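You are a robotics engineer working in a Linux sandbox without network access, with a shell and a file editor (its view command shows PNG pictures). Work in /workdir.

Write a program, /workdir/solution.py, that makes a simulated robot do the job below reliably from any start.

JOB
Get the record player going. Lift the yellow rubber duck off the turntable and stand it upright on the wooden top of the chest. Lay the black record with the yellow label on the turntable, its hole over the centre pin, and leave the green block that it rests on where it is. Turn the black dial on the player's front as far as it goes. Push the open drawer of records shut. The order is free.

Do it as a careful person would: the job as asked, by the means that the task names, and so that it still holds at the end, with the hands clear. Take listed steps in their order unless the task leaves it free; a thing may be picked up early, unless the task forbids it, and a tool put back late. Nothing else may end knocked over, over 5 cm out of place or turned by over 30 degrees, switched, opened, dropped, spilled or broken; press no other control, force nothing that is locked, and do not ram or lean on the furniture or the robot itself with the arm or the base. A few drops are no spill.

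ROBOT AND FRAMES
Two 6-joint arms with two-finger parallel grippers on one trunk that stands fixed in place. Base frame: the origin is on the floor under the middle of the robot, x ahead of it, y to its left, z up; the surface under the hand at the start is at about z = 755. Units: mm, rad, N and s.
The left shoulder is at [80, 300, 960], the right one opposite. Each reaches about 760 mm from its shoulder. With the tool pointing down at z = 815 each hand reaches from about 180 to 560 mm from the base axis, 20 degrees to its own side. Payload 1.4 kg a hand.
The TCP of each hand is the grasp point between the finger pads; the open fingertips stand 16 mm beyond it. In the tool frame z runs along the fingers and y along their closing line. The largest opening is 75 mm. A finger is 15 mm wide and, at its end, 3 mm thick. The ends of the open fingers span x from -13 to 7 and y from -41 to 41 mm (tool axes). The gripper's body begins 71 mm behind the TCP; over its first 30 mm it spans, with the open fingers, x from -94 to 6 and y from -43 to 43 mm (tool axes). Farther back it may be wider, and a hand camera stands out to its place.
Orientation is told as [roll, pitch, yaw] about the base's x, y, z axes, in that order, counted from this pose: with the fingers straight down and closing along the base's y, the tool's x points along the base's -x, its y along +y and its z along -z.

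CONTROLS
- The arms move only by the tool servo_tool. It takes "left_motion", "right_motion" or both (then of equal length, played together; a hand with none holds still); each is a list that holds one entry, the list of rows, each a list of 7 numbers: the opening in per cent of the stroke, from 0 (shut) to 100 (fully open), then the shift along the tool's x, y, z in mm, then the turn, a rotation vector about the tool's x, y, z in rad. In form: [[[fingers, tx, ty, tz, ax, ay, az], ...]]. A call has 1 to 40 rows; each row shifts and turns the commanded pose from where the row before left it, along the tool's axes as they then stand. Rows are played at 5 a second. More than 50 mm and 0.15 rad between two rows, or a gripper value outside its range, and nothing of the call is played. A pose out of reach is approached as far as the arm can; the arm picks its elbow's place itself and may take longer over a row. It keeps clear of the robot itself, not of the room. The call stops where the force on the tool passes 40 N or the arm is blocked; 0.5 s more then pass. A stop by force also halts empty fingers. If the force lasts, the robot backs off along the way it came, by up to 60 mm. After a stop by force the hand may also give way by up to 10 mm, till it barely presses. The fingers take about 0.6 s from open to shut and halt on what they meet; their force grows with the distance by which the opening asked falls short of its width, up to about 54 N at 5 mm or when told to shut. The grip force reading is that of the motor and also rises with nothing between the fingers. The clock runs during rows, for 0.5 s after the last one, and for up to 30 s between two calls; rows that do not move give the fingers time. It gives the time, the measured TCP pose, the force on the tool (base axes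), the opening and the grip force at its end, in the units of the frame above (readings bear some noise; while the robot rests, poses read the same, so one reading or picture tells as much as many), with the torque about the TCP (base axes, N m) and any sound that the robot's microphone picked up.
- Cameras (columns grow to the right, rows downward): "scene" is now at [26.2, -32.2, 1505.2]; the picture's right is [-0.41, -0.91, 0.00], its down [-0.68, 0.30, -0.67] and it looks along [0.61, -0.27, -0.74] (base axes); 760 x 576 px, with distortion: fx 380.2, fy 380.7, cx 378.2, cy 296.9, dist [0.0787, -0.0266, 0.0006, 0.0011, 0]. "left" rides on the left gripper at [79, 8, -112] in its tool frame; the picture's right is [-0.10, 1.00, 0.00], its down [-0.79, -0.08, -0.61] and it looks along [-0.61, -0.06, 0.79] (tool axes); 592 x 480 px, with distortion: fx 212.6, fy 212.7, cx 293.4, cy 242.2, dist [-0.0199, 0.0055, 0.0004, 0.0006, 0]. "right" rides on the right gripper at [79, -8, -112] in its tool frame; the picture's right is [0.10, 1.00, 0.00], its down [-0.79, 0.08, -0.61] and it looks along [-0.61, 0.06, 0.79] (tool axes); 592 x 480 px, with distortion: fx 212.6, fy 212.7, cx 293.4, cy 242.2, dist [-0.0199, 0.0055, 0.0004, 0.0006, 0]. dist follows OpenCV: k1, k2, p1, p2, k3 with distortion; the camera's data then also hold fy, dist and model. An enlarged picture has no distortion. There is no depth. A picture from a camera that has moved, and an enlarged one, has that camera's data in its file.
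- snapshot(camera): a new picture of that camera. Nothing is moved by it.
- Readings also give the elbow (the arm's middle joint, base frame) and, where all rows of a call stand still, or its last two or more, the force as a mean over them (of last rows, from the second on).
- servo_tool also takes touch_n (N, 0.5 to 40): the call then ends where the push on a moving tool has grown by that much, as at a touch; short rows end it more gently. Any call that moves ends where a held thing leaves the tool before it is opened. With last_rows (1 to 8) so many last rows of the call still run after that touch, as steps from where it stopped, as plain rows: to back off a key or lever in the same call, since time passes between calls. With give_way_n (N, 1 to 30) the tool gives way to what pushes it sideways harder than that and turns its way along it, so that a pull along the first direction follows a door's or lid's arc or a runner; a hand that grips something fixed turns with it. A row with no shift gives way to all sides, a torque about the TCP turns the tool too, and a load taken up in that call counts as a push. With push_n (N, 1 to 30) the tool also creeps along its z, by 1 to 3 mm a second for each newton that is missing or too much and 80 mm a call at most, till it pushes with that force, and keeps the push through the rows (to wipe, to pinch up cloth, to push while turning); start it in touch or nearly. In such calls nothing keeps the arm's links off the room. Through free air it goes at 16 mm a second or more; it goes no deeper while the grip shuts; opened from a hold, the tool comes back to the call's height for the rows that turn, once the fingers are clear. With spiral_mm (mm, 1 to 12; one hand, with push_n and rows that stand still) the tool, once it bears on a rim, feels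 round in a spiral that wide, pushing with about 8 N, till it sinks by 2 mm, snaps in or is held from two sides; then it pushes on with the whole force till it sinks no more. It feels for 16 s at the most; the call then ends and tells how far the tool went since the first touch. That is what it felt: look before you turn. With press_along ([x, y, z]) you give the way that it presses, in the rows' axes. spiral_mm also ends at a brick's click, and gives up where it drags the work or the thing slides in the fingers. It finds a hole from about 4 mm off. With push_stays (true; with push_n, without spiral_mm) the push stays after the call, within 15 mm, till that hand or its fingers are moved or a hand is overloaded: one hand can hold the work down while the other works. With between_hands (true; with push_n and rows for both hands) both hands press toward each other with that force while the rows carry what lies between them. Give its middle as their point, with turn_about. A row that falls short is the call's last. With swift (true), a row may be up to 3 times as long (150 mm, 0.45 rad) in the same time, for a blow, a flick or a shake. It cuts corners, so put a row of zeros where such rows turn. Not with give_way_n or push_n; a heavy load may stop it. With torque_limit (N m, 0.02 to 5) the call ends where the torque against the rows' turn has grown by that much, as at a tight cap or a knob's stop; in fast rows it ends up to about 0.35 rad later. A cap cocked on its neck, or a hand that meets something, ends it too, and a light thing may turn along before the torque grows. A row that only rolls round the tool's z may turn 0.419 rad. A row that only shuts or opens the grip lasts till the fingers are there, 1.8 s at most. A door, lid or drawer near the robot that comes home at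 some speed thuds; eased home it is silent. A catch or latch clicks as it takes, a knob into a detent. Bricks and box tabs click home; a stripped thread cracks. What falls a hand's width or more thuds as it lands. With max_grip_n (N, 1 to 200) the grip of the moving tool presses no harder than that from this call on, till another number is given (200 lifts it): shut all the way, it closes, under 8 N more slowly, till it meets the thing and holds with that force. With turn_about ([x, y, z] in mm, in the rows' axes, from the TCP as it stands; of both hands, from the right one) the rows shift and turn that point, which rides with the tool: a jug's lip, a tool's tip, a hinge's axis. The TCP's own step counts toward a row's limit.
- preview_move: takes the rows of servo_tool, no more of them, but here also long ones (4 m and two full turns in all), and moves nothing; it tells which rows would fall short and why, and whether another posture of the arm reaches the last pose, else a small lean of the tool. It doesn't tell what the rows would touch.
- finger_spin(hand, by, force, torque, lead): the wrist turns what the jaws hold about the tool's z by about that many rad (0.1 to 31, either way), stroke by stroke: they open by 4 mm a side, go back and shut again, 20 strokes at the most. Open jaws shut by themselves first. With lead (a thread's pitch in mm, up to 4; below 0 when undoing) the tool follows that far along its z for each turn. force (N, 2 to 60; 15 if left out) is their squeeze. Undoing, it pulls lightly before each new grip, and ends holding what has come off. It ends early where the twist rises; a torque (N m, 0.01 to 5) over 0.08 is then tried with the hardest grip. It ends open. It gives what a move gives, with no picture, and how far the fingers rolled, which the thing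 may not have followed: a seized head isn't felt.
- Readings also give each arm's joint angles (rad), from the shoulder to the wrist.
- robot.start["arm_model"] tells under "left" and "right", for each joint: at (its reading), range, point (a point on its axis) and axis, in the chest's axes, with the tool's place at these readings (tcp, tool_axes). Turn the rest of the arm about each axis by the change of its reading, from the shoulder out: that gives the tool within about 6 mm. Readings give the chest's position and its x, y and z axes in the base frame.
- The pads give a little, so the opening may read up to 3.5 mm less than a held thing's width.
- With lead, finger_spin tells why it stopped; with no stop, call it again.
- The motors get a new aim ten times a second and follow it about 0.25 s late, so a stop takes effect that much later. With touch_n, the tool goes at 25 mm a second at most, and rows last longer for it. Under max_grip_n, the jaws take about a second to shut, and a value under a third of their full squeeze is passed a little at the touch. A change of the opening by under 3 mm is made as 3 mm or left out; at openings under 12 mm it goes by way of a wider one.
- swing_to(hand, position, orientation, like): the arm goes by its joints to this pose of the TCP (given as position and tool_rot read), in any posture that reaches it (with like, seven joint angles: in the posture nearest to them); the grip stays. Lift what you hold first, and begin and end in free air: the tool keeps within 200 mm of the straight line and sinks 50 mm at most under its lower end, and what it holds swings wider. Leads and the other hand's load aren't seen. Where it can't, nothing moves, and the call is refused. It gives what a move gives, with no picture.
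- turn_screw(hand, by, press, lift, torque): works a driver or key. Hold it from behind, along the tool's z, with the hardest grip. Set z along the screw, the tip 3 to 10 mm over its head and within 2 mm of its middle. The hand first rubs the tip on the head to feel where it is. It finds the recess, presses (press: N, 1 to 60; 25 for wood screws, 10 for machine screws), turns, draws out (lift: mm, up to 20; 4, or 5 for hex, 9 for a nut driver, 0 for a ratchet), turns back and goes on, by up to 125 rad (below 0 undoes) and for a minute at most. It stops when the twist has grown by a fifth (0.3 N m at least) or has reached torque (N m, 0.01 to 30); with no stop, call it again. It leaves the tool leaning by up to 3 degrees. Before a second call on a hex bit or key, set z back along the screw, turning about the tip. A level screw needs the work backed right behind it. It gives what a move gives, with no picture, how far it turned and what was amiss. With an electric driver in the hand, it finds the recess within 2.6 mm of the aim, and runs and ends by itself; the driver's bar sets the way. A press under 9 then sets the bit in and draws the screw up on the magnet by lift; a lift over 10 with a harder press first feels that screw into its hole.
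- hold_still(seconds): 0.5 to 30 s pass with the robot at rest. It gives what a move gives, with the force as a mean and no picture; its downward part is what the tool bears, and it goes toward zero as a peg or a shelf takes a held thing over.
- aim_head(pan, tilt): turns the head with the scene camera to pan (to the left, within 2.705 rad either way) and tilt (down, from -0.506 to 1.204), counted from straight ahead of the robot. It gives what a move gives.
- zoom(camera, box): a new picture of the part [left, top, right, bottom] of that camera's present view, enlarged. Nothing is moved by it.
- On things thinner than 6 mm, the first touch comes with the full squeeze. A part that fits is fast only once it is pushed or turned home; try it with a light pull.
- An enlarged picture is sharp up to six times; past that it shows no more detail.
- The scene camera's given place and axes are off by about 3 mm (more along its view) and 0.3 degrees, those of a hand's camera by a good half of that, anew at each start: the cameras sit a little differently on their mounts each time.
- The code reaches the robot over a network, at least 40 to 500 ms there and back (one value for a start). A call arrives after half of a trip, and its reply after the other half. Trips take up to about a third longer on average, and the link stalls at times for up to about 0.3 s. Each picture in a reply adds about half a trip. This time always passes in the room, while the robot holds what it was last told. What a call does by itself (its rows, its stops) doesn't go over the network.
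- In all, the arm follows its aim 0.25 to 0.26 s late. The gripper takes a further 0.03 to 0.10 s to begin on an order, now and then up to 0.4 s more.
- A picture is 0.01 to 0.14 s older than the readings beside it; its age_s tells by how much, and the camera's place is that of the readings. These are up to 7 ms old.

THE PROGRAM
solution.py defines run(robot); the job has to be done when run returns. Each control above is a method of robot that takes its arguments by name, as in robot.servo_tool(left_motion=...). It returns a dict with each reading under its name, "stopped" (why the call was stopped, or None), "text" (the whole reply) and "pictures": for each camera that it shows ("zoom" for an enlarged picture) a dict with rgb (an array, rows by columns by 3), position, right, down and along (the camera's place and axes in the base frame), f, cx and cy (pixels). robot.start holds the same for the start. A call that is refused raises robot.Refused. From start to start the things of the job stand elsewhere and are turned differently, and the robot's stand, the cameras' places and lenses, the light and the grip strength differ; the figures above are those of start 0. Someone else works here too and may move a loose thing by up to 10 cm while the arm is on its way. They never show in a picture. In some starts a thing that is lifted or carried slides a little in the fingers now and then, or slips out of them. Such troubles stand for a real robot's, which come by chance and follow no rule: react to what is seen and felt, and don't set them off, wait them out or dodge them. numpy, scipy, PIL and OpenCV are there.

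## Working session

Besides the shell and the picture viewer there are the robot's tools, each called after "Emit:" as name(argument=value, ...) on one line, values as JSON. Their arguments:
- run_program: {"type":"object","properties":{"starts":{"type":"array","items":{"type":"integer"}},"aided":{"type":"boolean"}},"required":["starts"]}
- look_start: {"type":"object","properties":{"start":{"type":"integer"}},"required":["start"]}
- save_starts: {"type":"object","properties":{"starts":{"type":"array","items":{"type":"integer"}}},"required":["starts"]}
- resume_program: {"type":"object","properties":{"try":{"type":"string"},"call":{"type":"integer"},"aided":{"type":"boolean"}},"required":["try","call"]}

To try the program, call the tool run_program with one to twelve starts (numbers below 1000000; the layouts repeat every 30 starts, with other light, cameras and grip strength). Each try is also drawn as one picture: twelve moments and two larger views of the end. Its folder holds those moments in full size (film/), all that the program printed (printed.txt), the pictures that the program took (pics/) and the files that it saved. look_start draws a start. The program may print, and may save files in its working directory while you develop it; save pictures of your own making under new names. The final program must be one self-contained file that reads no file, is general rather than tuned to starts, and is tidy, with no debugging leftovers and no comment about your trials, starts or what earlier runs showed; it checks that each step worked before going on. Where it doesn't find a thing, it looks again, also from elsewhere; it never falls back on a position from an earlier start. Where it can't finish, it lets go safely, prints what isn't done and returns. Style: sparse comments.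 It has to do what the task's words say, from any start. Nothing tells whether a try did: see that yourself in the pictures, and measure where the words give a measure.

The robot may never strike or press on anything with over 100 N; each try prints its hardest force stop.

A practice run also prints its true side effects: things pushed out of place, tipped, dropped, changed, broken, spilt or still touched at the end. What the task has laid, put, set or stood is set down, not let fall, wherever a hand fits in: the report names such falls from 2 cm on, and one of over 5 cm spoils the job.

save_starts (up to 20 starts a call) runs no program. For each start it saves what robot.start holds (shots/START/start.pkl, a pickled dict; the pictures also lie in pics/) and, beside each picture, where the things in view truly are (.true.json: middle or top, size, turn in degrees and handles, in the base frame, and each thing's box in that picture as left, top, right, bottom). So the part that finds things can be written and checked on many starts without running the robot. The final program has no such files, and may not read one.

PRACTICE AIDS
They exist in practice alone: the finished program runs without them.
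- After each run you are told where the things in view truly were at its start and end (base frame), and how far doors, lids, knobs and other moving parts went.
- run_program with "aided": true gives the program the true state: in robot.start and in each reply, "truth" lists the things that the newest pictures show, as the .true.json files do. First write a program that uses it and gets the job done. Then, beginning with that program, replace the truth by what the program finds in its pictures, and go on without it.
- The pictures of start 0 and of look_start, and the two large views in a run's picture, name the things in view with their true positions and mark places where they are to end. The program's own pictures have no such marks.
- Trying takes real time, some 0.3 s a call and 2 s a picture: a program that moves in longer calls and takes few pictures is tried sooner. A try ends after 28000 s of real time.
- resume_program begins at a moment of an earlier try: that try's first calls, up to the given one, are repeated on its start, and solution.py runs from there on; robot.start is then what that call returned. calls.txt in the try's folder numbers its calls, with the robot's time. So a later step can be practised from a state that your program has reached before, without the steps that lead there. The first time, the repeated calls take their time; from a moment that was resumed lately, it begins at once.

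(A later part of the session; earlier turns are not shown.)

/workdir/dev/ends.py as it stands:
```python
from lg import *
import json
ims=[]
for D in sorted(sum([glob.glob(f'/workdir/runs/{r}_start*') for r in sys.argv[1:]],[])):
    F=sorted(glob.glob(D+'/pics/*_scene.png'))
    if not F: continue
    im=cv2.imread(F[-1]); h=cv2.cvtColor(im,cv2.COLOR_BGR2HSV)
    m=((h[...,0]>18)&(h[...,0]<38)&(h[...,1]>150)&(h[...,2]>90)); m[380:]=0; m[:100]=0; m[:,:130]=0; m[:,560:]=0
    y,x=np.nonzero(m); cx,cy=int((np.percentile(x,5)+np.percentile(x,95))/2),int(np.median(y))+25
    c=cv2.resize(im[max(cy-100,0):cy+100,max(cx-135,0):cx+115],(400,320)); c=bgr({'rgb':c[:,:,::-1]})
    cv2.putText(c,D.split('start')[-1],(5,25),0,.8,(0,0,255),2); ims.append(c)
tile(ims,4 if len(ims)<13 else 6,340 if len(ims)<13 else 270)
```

Emit:
run_program(starts=[325,326,327,328,329,330,331,332,333,334,335,336])

```text
start 325: the program ran to its end; ended at 274 s after 118 calls; force stops 0; side effects: none; picture: runs/039_start325/film.png
truly, at the start (base frame, mm): rubber duck middle [719.0, -94.0, 889.0], turned -120.0 degrees; music chest top top [631.0, -261.0, 767.0], turned -129.0 degrees; valse record middle [470.0, -271.0, 828.0], turned -39.0 degrees; turntable top [732.0, -46.0, 851.0], turned -129.0 degrees; record player dial middle [527.0, -66.0, 807.0], turned to 0.0 degrees (shut 0.0, open 60.0); records drawer middle [677.0, -20.0, 639.0], slid to 70.0 (shut 0.0, open 299.0); block of soap middle [470.0, -271.0, 797.0], turned -39.0 degrees; cards drawer middle [457.0, -398.0, 639.0], slid to 0.0 (shut 0.0, open 299.0); tone arm middle [657.0, -186.0, 881.0], turned to -13.6 degrees (shut -14.0, open 0.0); tone arm pivot middle [699.0, -220.0, 866.0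], turned to 0.0 degrees (shut 0.0, open 36.0); record player middle [706.0, -77.0, 809.0], turned -129.0 degrees; record player cord middle [778.0, -320.0, 784.0]; record player plug middle [798.0, -398.0, 867.0], turned -129.0 degrees; tango record middle [579.0, -62.0, 602.0], turned -31.0 degrees; maps drawer middle [457.0, -398.0, 487.0], slid to 0.0 (shut 0.0, open 299.0); turntable middle [732.0, -46.0, 846.0], turned to -0.0 degrees (shut 0.0, open 360.0)
truly, at the end (base frame, mm): rubber duck middle [637.0, -402.0, 805.0], turned -129.0 degrees; music chest top top [631.0, -261.0, 767.0], turned -129.0 degrees; valse record middle [731.0, -46.0, 852.0], turned -2.0 degrees; turntable top [732.0, -46.0, 851.0], turned -111.0 degrees; record player dial middle [527.0, -66.0, 807.0], turned to 60.0 degrees (shut 0.0, open 60.0); records drawer middle [731.0, -64.0, 639.0], slid to -0.0 (shut 0.0, open 299.0); tone arm middle [657.0, -186.0, 882.0], turned to -13.7 degrees (shut -14.0, open 0.0); tone arm pivot middle [699.0, -220.0, 866.0], turned to 0.0 degrees (shut 0.0, open 36.0); turntable middle [732.0, -46.0, 846.0], turned to 5381.4 degrees (shut 0.0, open 360.0); block of soap middle [470.0, -271.0, 797.0], turned -39.0 degrees; record player middle [706.0, -77.0, 809.0], turned -129.0 degrees
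truly, parts that move: record player dial turns from 0 (shut) to 60 (open) degrees: 0 at the start, 0 to 60 on the way, 60 at the end; records drawer slides from 0 (shut) to 299 (open) mm: 70 at the start, 0 to 70 on the way, -0 at the end; cards drawer slides from 0 (shut) to 299 (open) mm: 0 at the start, 0 to 0 on the way, 0 at the end; tone arm turns from -14 (shut) to 0 (open) degrees: -13.6 at the start, -13.7 to -13.6 on the way, -13.7 at the end; tone arm pivot turns from 0 (shut) to 36 (open) degrees: 0 at the start, 0 to 0 on the way, 0 at the end; maps drawer slides from 0 (shut) to 299 (open) mm: 0 at the start, 0 to 0 on the way, 0 at the end; turntable turns from 0 (shut) to 360 (open) degrees: -0 at the start, -3.4 to 5381.4 on the way, 5381.4 at the end; candles drawer slides from 0 (shut) to 299 (open) mm: 0 at the start, 0 to 0 on the way, 0 at the end
Done.

start 326: the program ran to its end; ended at 360 s after 145 calls; force stops 0; side effects: none; picture: runs/039_start326/film.png
truly, at the start (base frame, mm): rubber duck middle [711.0, -88.0, 876.0], turned 101.0 degrees; valse record middle [452.0, -332.0, 815.0], turned -44.0 degrees; turntable top [730.0, -127.0, 838.0], turned -134.0 degrees; record player dial middle [524.0, -132.0, 794.0], turned to 0.0 degrees (shut 0.0, open 60.0); records drawer middle [678.0, -97.0, 626.0], slid to 70.0 (shut 0.0, open 299.0); block of soap middle [452.0, -332.0, 784.0], turned -44.0 degrees; tone arm middle [645.0, -261.0, 868.0], turned to -13.6 degrees (shut -14.0, open 0.0); tone arm pivot middle [685.0, -298.0, 853.0], turned to 0.0 degrees (shut 0.0, open 36.0); cards drawer middle [430.0, -458.0, 626.0], slid to 0.0 (shut 0.0, open 299.0); record player middle [702.0, -156.0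, 796.0], turned -134.0 degrees; turntable middle [730.0, -127.0, 833.0], turned to -0.0 degrees (shut 0.0, open 360.0); tango record middle [576.0, -132.0, 589.0], turned -36.0 degrees; java record middle [713.0, -264.0, 589.0], turned 152.0 degrees; maps drawer middle [430.0, -458.0, 474.0], slid to 0.0 (shut 0.0, open 299.0)
truly, at the end (base frame, mm): rubber duck middle [551.0, -507.0, 792.0], turned -172.0 degrees; music chest top top [613.0, -334.0, 754.0], turned -134.0 degrees; valse record middle [730.0, -127.0, 839.0], turned -89.0 degrees; turntable top [730.0, -127.0, 838.0], turned -138.0 degrees; record player dial middle [524.0, -132.0, 794.0], turned to 60.0 degrees (shut 0.0, open 60.0); records drawer middle [728.0, -145.0, 626.0], slid to -0.0 (shut 0.0, open 299.0); block of soap middle [452.0, -332.0, 784.0], turned -44.0 degrees; record player plug middle [769.0, -483.0, 854.0], turned -134.0 degrees; tone arm pivot middle [685.0, -298.0, 853.0], turned to 0.0 degrees (shut 0.0, open 36.0); tone arm middle [645.0, -261.0, 869.0], turned to -13.7 degrees (shut -14.0, open 0.0); cards drawer middle [430.0, -458.0, 626.0], slid to 0.0 (shut 0.0, open 299.0); record player cord middle [756.0, -403.0, 771.0]
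truly, parts that move: record player dial turns from 0 (shut) to 60 (open) degrees: 0 at the start, 0 to 60 on the way, 60 at the end; records drawer slides from 0 (shut) to 299 (open) mm: 70 at the start, -0 to 70 on the way, -0 at the end; tone arm turns from -14 (shut) to 0 (open) degrees: -13.6 at the start, -13.7 to -13.6 on the way, -13.7 at the end; tone arm pivot turns from 0 (shut) to 36 (open) degrees: 0 at the start, 0 to 0 on the way, 0 at the end; cards drawer slides from 0 (shut) to 299 (open) mm: 0 at the start, 0 to 0 on the way, 0 at the end; turntable turns from 0 (shut) to 360 (open) degrees: -0 at the start, -61.9 to 2394.6 on the way, 2394.6 at the end; maps drawer slides from 0 (shut) to 299 (open) mm: 0 at the start, 0 to 0 on the way, 0 at the end; candles drawer slides from 0 (shut) to 299 (open) mm: 0 at the start, 0 to 0 on the way, 0 at the end
Hitch: the hand has lost its load.
Done.

start 327: the program ran to its end; ended at 300 s after 122 calls; force stops 0; side effects: none; picture: runs/039_start327/film.png
truly, at the start (base frame, mm): rubber duck middle [580.0, -579.0, 883.0], turned -31.0 degrees; music chest top top [323.0, -678.0, 761.0], turned -173.0 degrees; valse record middle [200.0, -575.0, 821.0], turned -83.0 degrees; turntable top [545.0, -593.0, 844.0], turned -173.0 degrees; record player dial middle [383.0, -466.0, 800.0], turned to 0.0 degrees (shut 0.0, open 60.0); records drawer middle [524.0, -536.0, 632.0], slid to 70.0 (shut 0.0, open 299.0); block of soap middle [200.0, -575.0, 790.0], turned -83.0 degrees; tone arm middle [394.0, -642.0, 875.0], turned to -13.6 degrees (shut -14.0, open 0.0); tone arm pivot middle [401.0, -696.0, 859.0], turned to 0.0 degrees (shut 0.0, open 36.0); cards drawer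 middle [103.0, -658.0, 632.0], slid to 0.0 (shut 0.0, open 299.0); record player cord middle [390.0, -823.0, 777.0]; record player middle [505.0, -598.0, 803.0], turned -173.0 degrees; record player plug middle [350.0, -893.0, 860.0], turned -173.0 degrees; turntable middle [545.0, -593.0, 839.0], turned to 0.0 degrees (shut 0.0, open 360.0); tango record middle [423.0, -499.0, 596.0], turned -75.0 degrees; maps drawer middle [103.0, -658.0, 480.0], slid to 0.0 (shut 0.0, open 299.0)
truly, at the end (base frame, mm): rubber duck middle [227.0, -771.0, 798.0], turned -39.0 degrees; music chest top top [323.0, -678.0, 761.0], turned -173.0 degrees; valse record middle [545.0, -593.0, 845.0], turned 45.0 degrees; turntable top [545.0, -593.0, 844.0], turned 16.0 degrees; record player dial middle [383.0, -466.0, 800.0], turned to 60.0 degrees (shut 0.0, open 60.0); records drawer middle [532.0, -605.0, 632.0], slid to -0.0 (shut 0.0, open 299.0)
truly, parts that move: record player dial turns from 0 (shut) to 60 (open) degrees: 0 at the start, 0 to 60 on the way, 60 at the end; records drawer slides from 0 (shut) to 299 (open) mm: 70 at the start, -0 to 70 on the way, -0 at the end; tone arm turns from -14 (shut) to 0 (open) degrees: -13.6 at the start, -13.7 to -13.6 on the way, -13.7 at the end; tone arm pivot turns from 0 (shut) to 36 (open) degrees: 0 at the start, 0 to 0 on the way, 0 at the end; cards drawer slides from 0 (shut) to 299 (open) mm: 0 at the start, 0 to 0 on the way, 0 at the end; turntable turns from 0 (shut) to 360 (open) degrees: 0 at the start, -3.4 to 2509.5 on the way, 2509.5 at the end; maps drawer slides from 0 (shut) to 299 (open) mm: 0 at the start, 0 to 0 on the way, 0 at the end; candles drawer slides from 0 (shut) to 299 (open) mm: 0 at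 the start, 0 to 0 on the way, 0 at the end
Done.

start 328: the program ran to its end; ended at 278 s after 118 calls; force stops 0; side effects: none; picture: runs/039_start328/film.png
truly, at the start (base frame, mm): rubber duck middle [749.0, -84.0, 874.0], turned -16.0 degrees; music chest top top [631.0, -254.0, 752.0], turned -134.0 degrees; valse record middle [470.0, -250.0, 813.0], turned -44.0 degrees; turntable top [750.0, -48.0, 836.0], turned -134.0 degrees; record player dial middle [544.0, -51.0, 792.0], turned to 0.0 degrees (shut 0.0, open 60.0); records drawer middle [698.0, -17.0, 624.0], slid to 70.0 (shut 0.0, open 299.0); block of soap middle [470.0, -250.0, 782.0], turned -44.0 degrees; cards drawer middle [447.0, -376.0, 624.0], slid to 0.0 (shut 0.0, open 299.0); tone arm middle [663.0, -181.0, 867.0], turned to -13.6 degrees (shut -14.0, open 0.0); tone arm pivot middle [703.0, -219.0, 851.0], turned to 0.0 degrees (shut 0.0, open 36.0); record player cord middle [773.0, -325.0, 769.0]; record player plug middle [786.0, -404.0, 852.0], turned -134.0 degrees; record player middle [722.0, -77.0, 795.0], turned -134.0 degrees; maps drawer middle [447.0, -376.0, 472.0], slid to 0.0 (shut 0.0, open 299.0); tango record middle [596.0, -51.0, 588.0], turned -36.0 degrees; turntable middle [750.0, -48.0, 831.0], turned to 0.0 degrees (shut 0.0, open 360.0)
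truly, at the end (base frame, mm): rubber duck middle [610.0, -381.0, 790.0], turned -8.0 degrees; music chest top top [631.0, -254.0, 752.0], turned -134.0 degrees; valse record middle [750.0, -48.0, 837.0], turned 110.0 degrees; turntable top [750.0, -48.0, 836.0], turned 89.0 degrees; record player dial middle [544.0, -51.0, 792.0], turned to 60.0 degrees (shut 0.0, open 60.0); records drawer middle [748.0, -66.0, 624.0], slid to 0.2 (shut 0.0, open 299.0); block of soap middle [470.0, -250.0, 782.0], turned -44.0 degrees; record player plug middle [786.0, -404.0, 852.0], turned -134.0 degrees; tone arm pivot middle [703.0, -219.0, 851.0], turned to 0.0 degrees (shut 0.0, open 36.0); tone arm middle [663.0, -181.0, 867.0], turned to -13.7 degrees (shut -14.0, open 0.0); record player cord middle [773.0, -325.0, 769.0]; cards drawer middle [447.0, -376.0, 624.0], slid to 0.0 (shut 0.0, open 299.0); record player middle [722.0, -77.0, 795.0], turned -134.0 degrees; turntable middle [750.0, -48.0, 831.0], turned to 5176.5 degrees (shut 0.0, open 360.0)
truly, parts that move: record player dial turns from 0 (shut) to 60 (open) degrees: 0 at the start, 0 to 60 on the way, 60 at the end; records drawer slides from 0 (shut) to 299 (open) mm: 70 at the start, 0.2 to 70 on the way, 0.2 at the end; cards drawer slides from 0 (shut) to 299 (open) mm: 0 at the start, 0 to 0 on the way, 0 at the end; tone arm turns from -14 (shut) to 0 (open) degrees: -13.6 at the start, -13.7 to -13.6 on the way, -13.7 at the end; tone arm pivot turns from 0 (shut) to 36 (open) degrees: 0 at the start, 0 to 0 on the way, 0 at the end; maps drawer slides from 0 (shut) to 299 (open) mm: 0 at the start, 0 to 0 on the way, 0 at the end; turntable turns from 0 (shut) to 360 (open) degrees: 0 at the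 start, 0 to 5176.5 on the way, 5176.5 at the end; candles drawer slides from 0 (shut) to 299 (open) mm: 0 at the start, 0 to 0 on the way, 0 at the end
Done.

start 329: the program ran to its end; ended at 284 s after 116 calls; force stops 0; side effects: none; picture: runs/039_start329/film.png
truly, at the start (base frame, mm): rubber duck middle [463.0, -604.0, 872.0], turned 96.0 degrees; music chest top top [256.0, -710.0, 751.0], turned -178.0 degrees; valse record middle [143.0, -595.0, 811.0], turned -88.0 degrees; record player dial middle [335.0, -504.0, 790.0], turned to 0.0 degrees (shut 0.0, open 60.0); records drawer middle [468.0, -587.0, 622.0], slid to 70.0 (shut 0.0, open 299.0); block of soap middle [143.0, -595.0, 780.0], turned -88.0 degrees; tone arm middle [330.0, -681.0, 865.0], turned to -13.6 degrees (shut -14.0, open 0.0); tone arm pivot middle [332.0, -735.0, 849.0], turned to 0.0 degrees (shut 0.0, open 36.0); record player middle [444.0, -647.0, 793.0], turned -178.0 degrees; turntable middle [484.0, -645.0, 829.0], turned to 0.0 degrees (shut 0.0, open 360.0); record player plug middle [262.0, -926.0, 850.0], turned -178.0 degrees; record player cord middle [308.0, -860.0, 767.0]; cards drawer middle [39.0, -669.0, 622.0], slid to 0.0 (shut 0.0, open 299.0)
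truly, at the end (base frame, mm): rubber duck middle [148.0, -825.0, 788.0], turned 116.0 degrees; music chest top top [256.0, -710.0, 751.0], turned -178.0 degrees; valse record middle [485.0, -645.0, 835.0], turned 141.0 degrees; turntable top [484.0, -645.0, 834.0], turned 107.0 degrees; records drawer middle [470.0, -657.0, 622.0], slid to -0.0 (shut 0.0, open 299.0)
truly, parts that move: record player dial turns from 0 (shut) to 60 (open) degrees: 0 at the start, 0 to 60 on the way, 60 at the end; records drawer slides from 0 (shut) to 299 (open) mm: 70 at the start, -0 to 70 on the way, -0 at the end; tone arm turns from -14 (shut) to 0 (open) degrees: -13.6 at the start, -13.7 to -13.6 on the way, -13.7 at the end; tone arm pivot turns from 0 (shut) to 36 (open) degrees: 0 at the start, 0 to 0 on the way, 0 at the end; turntable turns from 0 (shut) to 360 (open) degrees: 0 at the start, 0 to 0 on the way, -0 at the end; cards drawer slides from 0 (shut) to 299 (open) mm: 0 at the start, 0 to 0 on the way, 0 at the end; turntable turns from 0 (shut) to 360 (open) degrees: 0 at the start, 0 to 2210 on the way, 2210 at the end; candles drawer slides from 0 (shut) to 299 (open) mm: 0 at the start, 0 to 0 on the way, 0 at the end
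Done.

start 330: the program ran to its end; ended at 351 s after 151 calls; force stops 0; side effects: none; picture: runs/039_start330/film.png
truly, at the start (base frame, mm): rubber duck middle [789.0, -113.0, 876.0], turned 90.0 degrees; music chest top top [692.0, -283.0, 755.0], turned -129.0 degrees; valse record middle [531.0, -294.0, 816.0], turned -39.0 degrees; turntable top [794.0, -69.0, 839.0], turned -129.0 degrees; record player dial middle [589.0, -88.0, 795.0], turned to 0.0 degrees (shut 0.0, open 60.0); records drawer middle [739.0, -42.0, 626.0], slid to 70.0 (shut 0.0, open 299.0); block of soap middle [531.0, -294.0, 785.0], turned -39.0 degrees; cards drawer middle [519.0, -420.0, 626.0], slid to 0.0 (shut 0.0, open 299.0); tone arm middle [719.0, -208.0, 869.0], turned to -13.6 degrees (shut -14.0, open 0.0); tone arm pivot middle [761.0, -243.0, 854.0], turned to 0.0 degrees (shut 0.0, open 36.0); record player middle [768.0, -100.0, 797.0], turned -129.0 degrees; tango record middle [641.0, -85.0, 590.0], turned -31.0 degrees; maps drawer middle [519.0, -420.0, 474.0], slid to 0.0 (shut 0.0, open 299.0)
truly, at the end (base frame, mm): rubber duck middle [674.0, -414.0, 792.0], turned -2.0 degrees; music chest top top [692.0, -283.0, 755.0], turned -129.0 degrees; valse record middle [793.0, -68.0, 840.0], turned -161.0 degrees; turntable top [794.0, -69.0, 839.0], turned 85.0 degrees; record player dial middle [589.0, -89.0, 795.0], turned to 60.0 degrees (shut 0.0, open 60.0); records drawer middle [793.0, -87.0, 626.0], slid to -0.0 (shut 0.0, open 299.0); tone arm middle [719.0, -208.0, 869.0], turned to -13.7 degrees (shut -14.0, open 0.0); block of soap middle [531.0, -294.0, 785.0], turned -39.0 degrees; tone arm pivot middle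 [761.0, -243.0, 854.0], turned to 0.0 degrees (shut 0.0, open 36.0); record player plug middle [860.0, -421.0, 855.0], turned -129.0 degrees; record player cord middle [840.0, -342.0, 772.0]
truly, parts that move: record player dial turns from 0 (shut) to 60 (open) degrees: 0 at the start, 0 to 60 on the way, 60 at the end; records drawer slides from 0 (shut) to 299 (open) mm: 70 at the start, -0 to 70 on the way, -0 at the end; cards drawer slides from 0 (shut) to 299 (open) mm: 0 at the start, 0 to 0 on the way, 0 at the end; tone arm turns from -14 (shut) to 0 (open) degrees: -13.6 at the start, -13.7 to -13.6 on the way, -13.7 at the end; tone arm pivot turns from 0 (shut) to 36 (open) degrees: 0 at the start, 0 to 0 on the way, 0 at the end; maps drawer slides from 0 (shut) to 299 (open) mm: 0 at the start, 0 to 0 on the way, 0 at the end; turntable turns from 0 (shut) to 360 (open) degrees: 0 at the start, -1.9 to 2503.3 on the way, 2503.3 at the end; candles drawer slides from 0 (shut) to 299 (open) mm: 0 at the start, 0 to 0 on the way, 0 at the end
Done.

start 331: the program ran to its end; ended at 289 s after 117 calls; force stops 0; side effects: none; picture: runs/039_start331/film.png
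truly, at the start (base frame, mm): rubber duck middle [726.0, -78.0, 874.0], turned -13.0 degrees; music chest top top [634.0, -245.0, 752.0], turned -134.0 degrees; valse record middle [473.0, -241.0, 813.0], turned -44.0 degrees; turntable top [754.0, -40.0, 836.0], turned -134.0 degrees; record player dial middle [548.0, -42.0, 792.0], turned to 0.0 degrees (shut 0.0, open 60.0); records drawer middle [702.0, -8.0, 624.0], slid to 70.0 (shut 0.0, open 299.0); block of soap middle [473.0, -241.0, 782.0], turned -44.0 degrees
truly, at the end (base frame, mm): rubber duck middle [599.0, -395.0, 790.0], turned -2.0 degrees; music chest top top [634.0, -245.0, 752.0], turned -134.0 degrees; valse record middle [754.0, -40.0, 837.0], turned 10.0 degrees; turntable top [754.0, -40.0, 836.0], turned -8.0 degrees; record player dial middle [548.0, -42.0, 792.0], turned to 60.0 degrees (shut 0.0, open 60.0); records drawer middle [752.0, -57.0, 624.0], slid to -0.0 (shut 0.0, open 299.0); tone arm middle [667.0, -172.0, 867.0], turned to -13.7 degrees (shut -14.0, open 0.0); tone arm pivot middle [706.0, -210.0, 851.0], turned to 0.0 degrees (shut 0.0, open 36.0)
truly, parts that move: record player dial turns from 0 (shut) to 60 (open) degrees: 0 at the start, 0 to 60 on the way, 60 at the end; records drawer slides from 0 (shut) to 299 (open) mm: 70 at the start, -0 to 70 on the way, -0 at the end; tone arm turns from -14 (shut) to 0 (open) degrees: -13.6 at the start, -13.7 to -13.6 on the way, -13.7 at the end; cards drawer slides from 0 (shut) to 299 (open) mm: 0 at the start, 0 to 0 on the way, 0 at the end; tone arm pivot turns from 0 (shut) to 36 (open) degrees: 0 at the start, 0 to 0 on the way, 0 at the end; turntable turns from 0 (shut) to 360 (open) degrees: -0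 at the start, -2.5 to 2206.7 on the way, 2206.7 at the end; candles drawer slides from 0 (shut) to 299 (open) mm: 0 at the start, 0 to 0 on the way, 0 at the end; batteries drawer slides from 0 (shut) to 299 (open) mm: 0 at the start, 0 to 0 on the way, 0 at the end
Done.

start 332: the program ran to its end; ended at 394 s after 140 calls; force stops 0; side effects: none; picture: runs/039_start332/film.png
truly, at the start (base frame, mm): rubber duck middle [534.0, -541.0, 882.0], turned -135.0 degrees; music chest top top [283.0, -642.0, 760.0], turned -175.0 degrees; valse record middle [162.0, -535.0, 820.0], turned -85.0 degrees; turntable top [506.0, -562.0, 843.0], turned -175.0 degrees; record player dial middle [348.0, -431.0, 799.0], turned to 0.0 degrees (shut 0.0, open 60.0); records drawer middle [487.0, -505.0, 631.0], slid to 70.0 (shut 0.0, open 299.0); block of soap middle [162.0, -535.0, 789.0], turned -85.0 degrees; tone arm middle [355.0, -607.0, 874.0], turned to -13.6 degrees (shut -14.0, open 0.0); tone arm pivot middle [360.0, -661.0, 858.0], turned to 0.0 degrees (shut 0.0, open 36.0); record player cord middle [345.0, -788.0, 776.0]; record player plug middle [303.0, -857.0, 859.0], turned -175.0 degrees; cards drawer middle [63.0, -615.0, 631.0], slid to 0.0 (shut 0.0, open 299.0); record player middle [466.0, -566.0, 802.0], turned -175.0 degrees; turntable middle [506.0, -562.0, 838.0], turned to -0.0 degrees (shut 0.0, open 360.0); tango record middle [387.0, -465.0, 595.0], turned -77.0 degrees; candle snuffer middle [440.0, 324.0, 477.0], turned 100.0 degrees
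truly, at the end (base frame, mm): rubber duck middle [192.0, -754.0, 797.0], turned 161.0 degrees; music chest top top [283.0, -642.0, 760.0], turned -175.0 degrees; valse record middle [506.0, -563.0, 844.0], turned 11.0 degrees; turntable top [506.0, -562.0, 843.0], turned -59.0 degrees; record player dial middle [348.0, -431.0, 799.0], turned to 60.0 degrees (shut 0.0, open 60.0); records drawer middle [493.0, -574.0, 631.0], slid to -0.0 (shut 0.0, open 299.0)
truly, parts that move: record player dial turns from 0 (shut) to 60 (open) degrees: 0 at the start, 0 to 60 on the way, 60 at the end; records drawer slides from 0 (shut) to 299 (open) mm: 70 at the start, -0 to 70 on the way, -0 at the end; tone arm turns from -14 (shut) to 0 (open) degrees: -13.6 at the start, -13.7 to -13.6 on the way, -13.7 at the end; tone arm pivot turns from 0 (shut) to 36 (open) degrees: 0 at the start, 0 to 0 on the way, 0 at the end; cards drawer slides from 0 (shut) to 299 (open) mm: 0 at the start, 0 to 0 on the way, 0 at the end; turntable turns from 0 (shut) to 360 (open) degrees: -0 at the start, -0 to 3276.7 on the way, 3276.7 at the end; maps drawer slides from 0 (shut) to 299 (open) mm: 0 at the start, 0 to 0 on the way, 0 at the end; candles drawer slides from 0 (shut) to 299 (open) mm: 0 at the start, 0 to 0 on the way, 0 at the end
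Done.

start 333: the program ran to its end; ended at 272 s after 117 calls; force stops 0; side effects: none; picture: runs/039_start333/film.png
truly, at the start (base frame, mm): rubber duck middle [720.0, -21.0, 881.0], turned 114.0 degrees; music chest top top [649.0, -214.0, 759.0], turned -132.0 degrees; valse record middle [488.0, -216.0, 820.0], turned -42.0 degrees; turntable top [762.0, -5.0, 843.0], turned -132.0 degrees; record player dial middle [556.0, -14.0, 799.0], turned to 0.0 degrees (shut 0.0, open 60.0); records drawer middle [709.0, 24.0, 631.0], slid to 70.0 (shut 0.0, open 299.0); block of soap middle [488.0, -216.0, 789.0], turned -42.0 degrees; cards drawer middle [469.0, -342.0, 631.0], slid to 0.0 (shut 0.0, open 299.0); tone arm middle [680.0, -141.0, 874.0], turned to -13.6 degrees (shut -14.0, open 0.0); tone arm pivot middle [720.0, -177.0, 858.0], turned to 0.0 degrees (shut 0.0, open 36.0); record player plug middle [809.0, -360.0, 859.0], turned -132.0 degrees; record player cord middle [794.0, -280.0, 776.0]; maps drawer middle [469.0, -342.0, 479.0], slid to 0.0 (shut 0.0, open 299.0); record player middle [735.0, -35.0, 802.0], turned -132.0 degrees
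truly, at the end (base frame, mm): rubber duck middle [660.0, -362.0, 797.0], turned 116.0 degrees; music chest top top [649.0, -214.0, 759.0], turned -132.0 degrees; valse record middle [762.0, -6.0, 844.0], turned -19.0 degrees; turntable top [762.0, -5.0, 843.0], turned -42.0 degrees; record player dial middle [556.0, -14.0, 799.0], turned to 60.0 degrees (shut 0.0, open 60.0); records drawer middle [760.0, -23.0, 631.0], slid to -0.0 (shut 0.0, open 299.0); tone arm middle [680.0, -140.0, 874.0], turned to -13.7 degrees (shut -14.0, open 0.0); tone arm pivot middle [720.0, -177.0, 858.0], turned to 0.0 degrees (shut 0.0, open 36.0); block of soap middle [488.0, -216.0, 789.0], turned -42.0 degrees
truly, parts that move: record player dial turns from 0 (shut) to 60 (open) degrees: 0 at the start, 0 to 60 on the way, 60 at the end; records drawer slides from 0 (shut) to 299 (open) mm: 70 at the start, -0 to 70 on the way, -0 at the end; cards drawer slides from 0 (shut) to 299 (open) mm: 0 at the start, 0 to 0 on the way, 0 at the end; tone arm turns from -14 (shut) to 0 (open) degrees: -13.6 at the start, -13.7 to -13.6 on the way, -13.7 at the end; tone arm pivot turns from 0 (shut) to 36 (open) degrees: 0 at the start, 0 to 0 on the way, 0 at the end; maps drawer slides from 0 (shut) to 299 (open) mm: 0 at the start, 0 to 0 on the way, 0 at the end; turntable turns from 0 (shut) to 360 (open) degrees: 0 at the start, -1.7 to 2218.3 on the way, 2218.3 at the end; candles drawer slides from 0 (shut) to 299 (open) mm: 0 at the start, 0 to 0 on the way, 0 at the end
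Done.

start 334: the program ran to its end; ended at 327 s after 143 calls; force stops 0; side effects: none; picture: runs/039_start334/film.png
truly, at the start (base frame, mm): rubber duck middle [710.0, -20.0, 872.0], turned -133.0 degrees; valse record middle [485.0, -248.0, 811.0], turned -42.0 degrees; record player dial middle [552.0, -46.0, 790.0], turned to 0.0 degrees (shut 0.0, open 60.0); records drawer middle [704.0, -7.0, 622.0], slid to 70.0 (shut 0.0, open 299.0); block of soap middle [485.0, -248.0, 780.0], turned -42.0 degrees
truly, at the end (base frame, mm): rubber duck middle [650.0, -385.0, 788.0], turned -155.0 degrees; music chest top top [646.0, -246.0, 750.0], turned -132.0 degrees; valse record middle [758.0, -36.0, 835.0], turned 75.0 degrees; turntable top [758.0, -36.0, 834.0], turned 25.0 degrees; record player dial middle [552.0, -46.0, 790.0], turned to 60.0 degrees (shut 0.0, open 60.0); records drawer middle [756.0, -54.0, 622.0], slid to -0.0 (shut 0.0, open 299.0); block of soap middle [485.0, -248.0, 780.0], turned -42.0 degrees; record player plug middle [806.0, -391.0, 850.0], turned -132.0 degrees; tone arm pivot middle [717.0, -208.0, 849.0], turned to 0.0 degrees (shut 0.0, open 36.0); tone arm middle [676.0, -172.0, 865.0], turned to -13.7 degrees (shut -14.0, open 0.0); record player cord middle [791.0, -312.0, 767.0]; cards drawer middle [466.0, -374.0, 622.0], slid to 0.0 (shut 0.0, open 299.0); record player middle [731.0, -66.0, 793.0], turned -132.0 degrees
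truly, parts that move: record player dial turns from 0 (shut) to 60 (open) degrees: 0 at the start, 0 to 60 on the way, 60 at the end; records drawer slides from 0 (shut) to 299 (open) mm: 70 at the start, -0 to 70 on the way, -0 at the end; tone arm turns from -14 (shut) to 0 (open) degrees: -13.6 at the start, -13.7 to -13.6 on the way, -13.7 at the end; cards drawer slides from 0 (shut) to 299 (open) mm: 0 at the start, 0 to 0 on the way, 0 at the end; tone arm pivot turns from 0 (shut) to 36 (open) degrees: 0 at the start, 0 to 0 on the way, 0 at the end; turntable turns from 0 (shut) to 360 (open) degrees: 0 at the start, 0 to 24.8 on the way, 24.4 at the end; turntable turns from 0 (shut) to 360 (open) degrees: 0 at the start, 0 to 2335.3 on the way, 2335.3 at the end; candles drawer slides from 0 (shut) to 299 (open) mm: 0 at the start, 0 to 0 on the way, 0 at the end
Done.

start 335: the program ran to its end; ended at 295 s after 115 calls; force stops 0; side effects: none; picture: runs/039_start335/film.png
truly, at the start (base frame, mm): rubber duck middle [612.0, -632.0, 873.0], turned -100.0 degrees; music chest top top [381.0, -651.0, 751.0], turned -176.0 degrees; valse record middle [262.0, -542.0, 812.0], turned -86.0 degrees; turntable top [606.0, -575.0, 835.0], turned -176.0 degrees; record player dial middle [450.0, -441.0, 791.0], turned to 0.0 degrees (shut 0.0, open 60.0); records drawer middle [587.0, -517.0, 623.0], slid to 70.0 (shut 0.0, open 299.0); block of soap middle [262.0, -542.0, 781.0], turned -86.0 degrees; tone arm middle [453.0, -618.0, 866.0], turned to -13.6 degrees (shut -14.0, open 0.0); tone arm pivot middle [458.0, -672.0, 850.0], turned to 0.0 degrees (shut 0.0, open 36.0); cards drawer middle [162.0, -620.0, 623.0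], slid to 0.0 (shut 0.0, open 299.0); record player plug middle [397.0, -866.0, 851.0], turned -176.0 degrees
truly, at the end (base frame, mm): rubber duck middle [264.0, -739.0, 789.0], turned -58.0 degrees; music chest top top [381.0, -651.0, 751.0], turned -176.0 degrees; valse record middle [606.0, -576.0, 836.0], turned -167.0 degrees; turntable top [606.0, -575.0, 835.0], turned 76.0 degrees; record player dial middle [450.0, -441.0, 791.0], turned to 60.0 degrees (shut 0.0, open 60.0); records drawer middle [593.0, -587.0, 623.0], slid to -0.0 (shut 0.0, open 299.0)
truly, parts that move: record player dial turns from 0 (shut) to 60 (open) degrees: 0 at the start, 0 to 60 on the way, 60 at the end; records drawer slides from 0 (shut) to 299 (open) mm: 70 at the start, 0 to 70 on the way, -0 at the end; tone arm turns from -14 (shut) to 0 (open) degrees: -13.6 at the start, -13.7 to -13.6 on the way, -13.7 at the end; tone arm pivot turns from 0 (shut) to 36 (open) degrees: 0 at the start, 0 to 0 on the way, 0 at the end; cards drawer slides from 0 (shut) to 299 (open) mm: 0 at the start, 0 to 0 on the way, 0 at the end; turntable turns from 0 (shut) to 360 (open) degrees: -0 at the start, -4 to 3067.3 on the way, 3067.3 at the end; candles drawer slides from 0 (shut) to 299 (open) mm: 0 at the start, 0 to 0 on the way, 0 at the end; maps drawer slides from 0 (shut) to 299 (open) mm: 0 at the start, 0 to 0 on the way, 0 at the end
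Done.

start 336: the program ran to its end; ended at 297 s after 130 calls; force stops 0; side effects: none; picture: runs/039_start336/film.png
truly, at the start (base frame, mm): rubber duck middle [725.0, -4.0, 875.0], turned 122.0 degrees; music chest top top [640.0, -248.0, 753.0], turned -132.0 degrees; valse record middle [478.0, -252.0, 814.0], turned -42.0 degrees; turntable top [749.0, -38.0, 837.0], turned -132.0 degrees; record player dial middle [544.0, -49.0, 793.0], turned to 0.0 degrees (shut 0.0, open 60.0); records drawer middle [696.0, -9.0, 625.0], slid to 70.0 (shut 0.0, open 299.0); block of soap middle [478.0, -252.0, 783.0], turned -42.0 degrees; cards drawer middle [461.0, -378.0, 625.0], slid to 0.0 (shut 0.0, open 299.0); tone arm middle [669.0, -174.0, 868.0], turned to -13.6 degrees (shut -14.0, open 0.0); tone arm pivot middle [710.0, -210.0, 852.0], turned to 0.0 degrees (shut 0.0, open 36.0); record player cord middle [785.0, -313.0, 770.0]; record player middle [723.0, -68.0, 795.0], turned -132.0 degrees; record player plug middle [801.0, -392.0, 853.0], turned -132.0 degrees; maps drawer middle [461.0, -378.0, 473.0], slid to 0.0 (shut 0.0, open 299.0); tango record middle [596.0, -48.0, 588.0], turned -34.0 degrees; turntable middle [749.0, -38.0, 832.0], turned to -0.0 degrees (shut 0.0, open 360.0)
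truly, at the end (base frame, mm): rubber duck middle [649.0, -396.0, 791.0], turned -174.0 degrees; music chest top top [640.0, -248.0, 753.0], turned -132.0 degrees; valse record middle [749.0, -38.0, 838.0], turned 30.0 degrees; turntable top [749.0, -38.0, 837.0], turned -24.0 degrees; record player dial middle [544.0, -49.0, 793.0], turned to 60.0 degrees (shut 0.0, open 60.0); records drawer middle [748.0, -56.0, 625.0], slid to -0.0 (shut 0.0, open 299.0); tone arm middle [669.0, -174.0, 868.0], turned to -13.7 degrees (shut -14.0, open 0.0); tone arm pivot middle [710.0, -210.0, 852.0], turned to 0.0 degrees (shut 0.0, open 36.0); block of soap middle [478.0, -252.0, 783.0], turned -42.0 degrees; turntable middle [749.0, -38.0, 832.0], turned to 4932.7 degrees (shut 0.0, open 360.0)
truly, parts that move: record player dial turns from 0 (shut) to 60 (open) degrees: 0 at the start, 0 to 60 on the way, 60 at the end; records drawer slides from 0 (shut) to 299 (open) mm: 70 at the start, -0 to 70 on the way, -0 at the end; cards drawer slides from 0 (shut) to 299 (open) mm: 0 at the start, 0 to 0 on the way, 0 at the end; tone arm turns from -14 (shut) to 0 (open) degrees: -13.6 at the start, -13.7 to -13.6 on the way, -13.7 at the end; tone arm pivot turns from 0 (shut) to 36 (open) degrees: 0 at the start, 0 to 0 on the way, 0 at the end; maps drawer slides from 0 (shut) to 299 (open) mm: 0 at the start, 0 to 0 on the way, 0 at the end; turntable turns from 0 (shut) to 360 (open) degrees: -0 at the start, -59.5 to 4932.7 on the way, 4932.7 at the end; candles drawer slides from 0 (shut) to 299 (open) mm: 0 at the start, 0 to 0 on the way, 0 at the end
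Done.
```

```bash
cd /workdir/dev; python ends.py 039; ls ../runs/039_start326; grep -n -i "left the tool\|thud\|heard" ../runs/039_start326/calls.txt | cut -c1-300; sed -n 1,400p ../runs/039_start326/calls.txt | cut -c1-140 | sed -n 28,75p
```

```text
calls.txt
film
film.png
pics
printed.txt
solution.py
28 77.6 s zoom
29 78.3 s zoom
30 109.2 s servo_tool
31 114.2 s servo_tool
32 114.3 s snapshot
33 115.8 s servo_tool
34 116.6 s servo_tool
35 117.5 s servo_tool
36 118.3 s servo_tool
37 119.2 s servo_tool
38 120.6 s servo_tool
39 126.3 s servo_tool
40 128.2 s servo_tool
41 133.8 s servo_tool
42 133.9 s snapshot
43 134.2 s zoom
44 135.7 s zoom
45 137.7 s zoom
46 142.7 s servo_tool
47 148.8 s servo_tool
48 148.9 s snapshot
49 152.9 s servo_tool
50 153.0 s snapshot
51 155.5 s servo_tool
52 157.9 s servo_tool
53 160.5 s servo_tool
54 161.9 s servo_tool
55 167.4 s servo_tool
56 167.5 s snapshot
57 167.8 s zoom
58 169.3 s zoom
59 171.0 s zoom
60 176.9 s servo_tool
61 183.9 s servo_tool
62 184.1 s snapshot
63 190.1 s servo_tool
64 191.0 s servo_tool
65 191.8 s servo_tool
66 191.9 s snapshot
67 195.0 s servo_tool
68 197.8 s servo_tool
69 199.0 s servo_tool
70 213.0 s servo_tool
71 214.4 s servo_tool
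72 215.2 s servo_tool
73 216.6 s servo_tool
74 217.9 s servo_tool
75 219.7 s servo_tool
```

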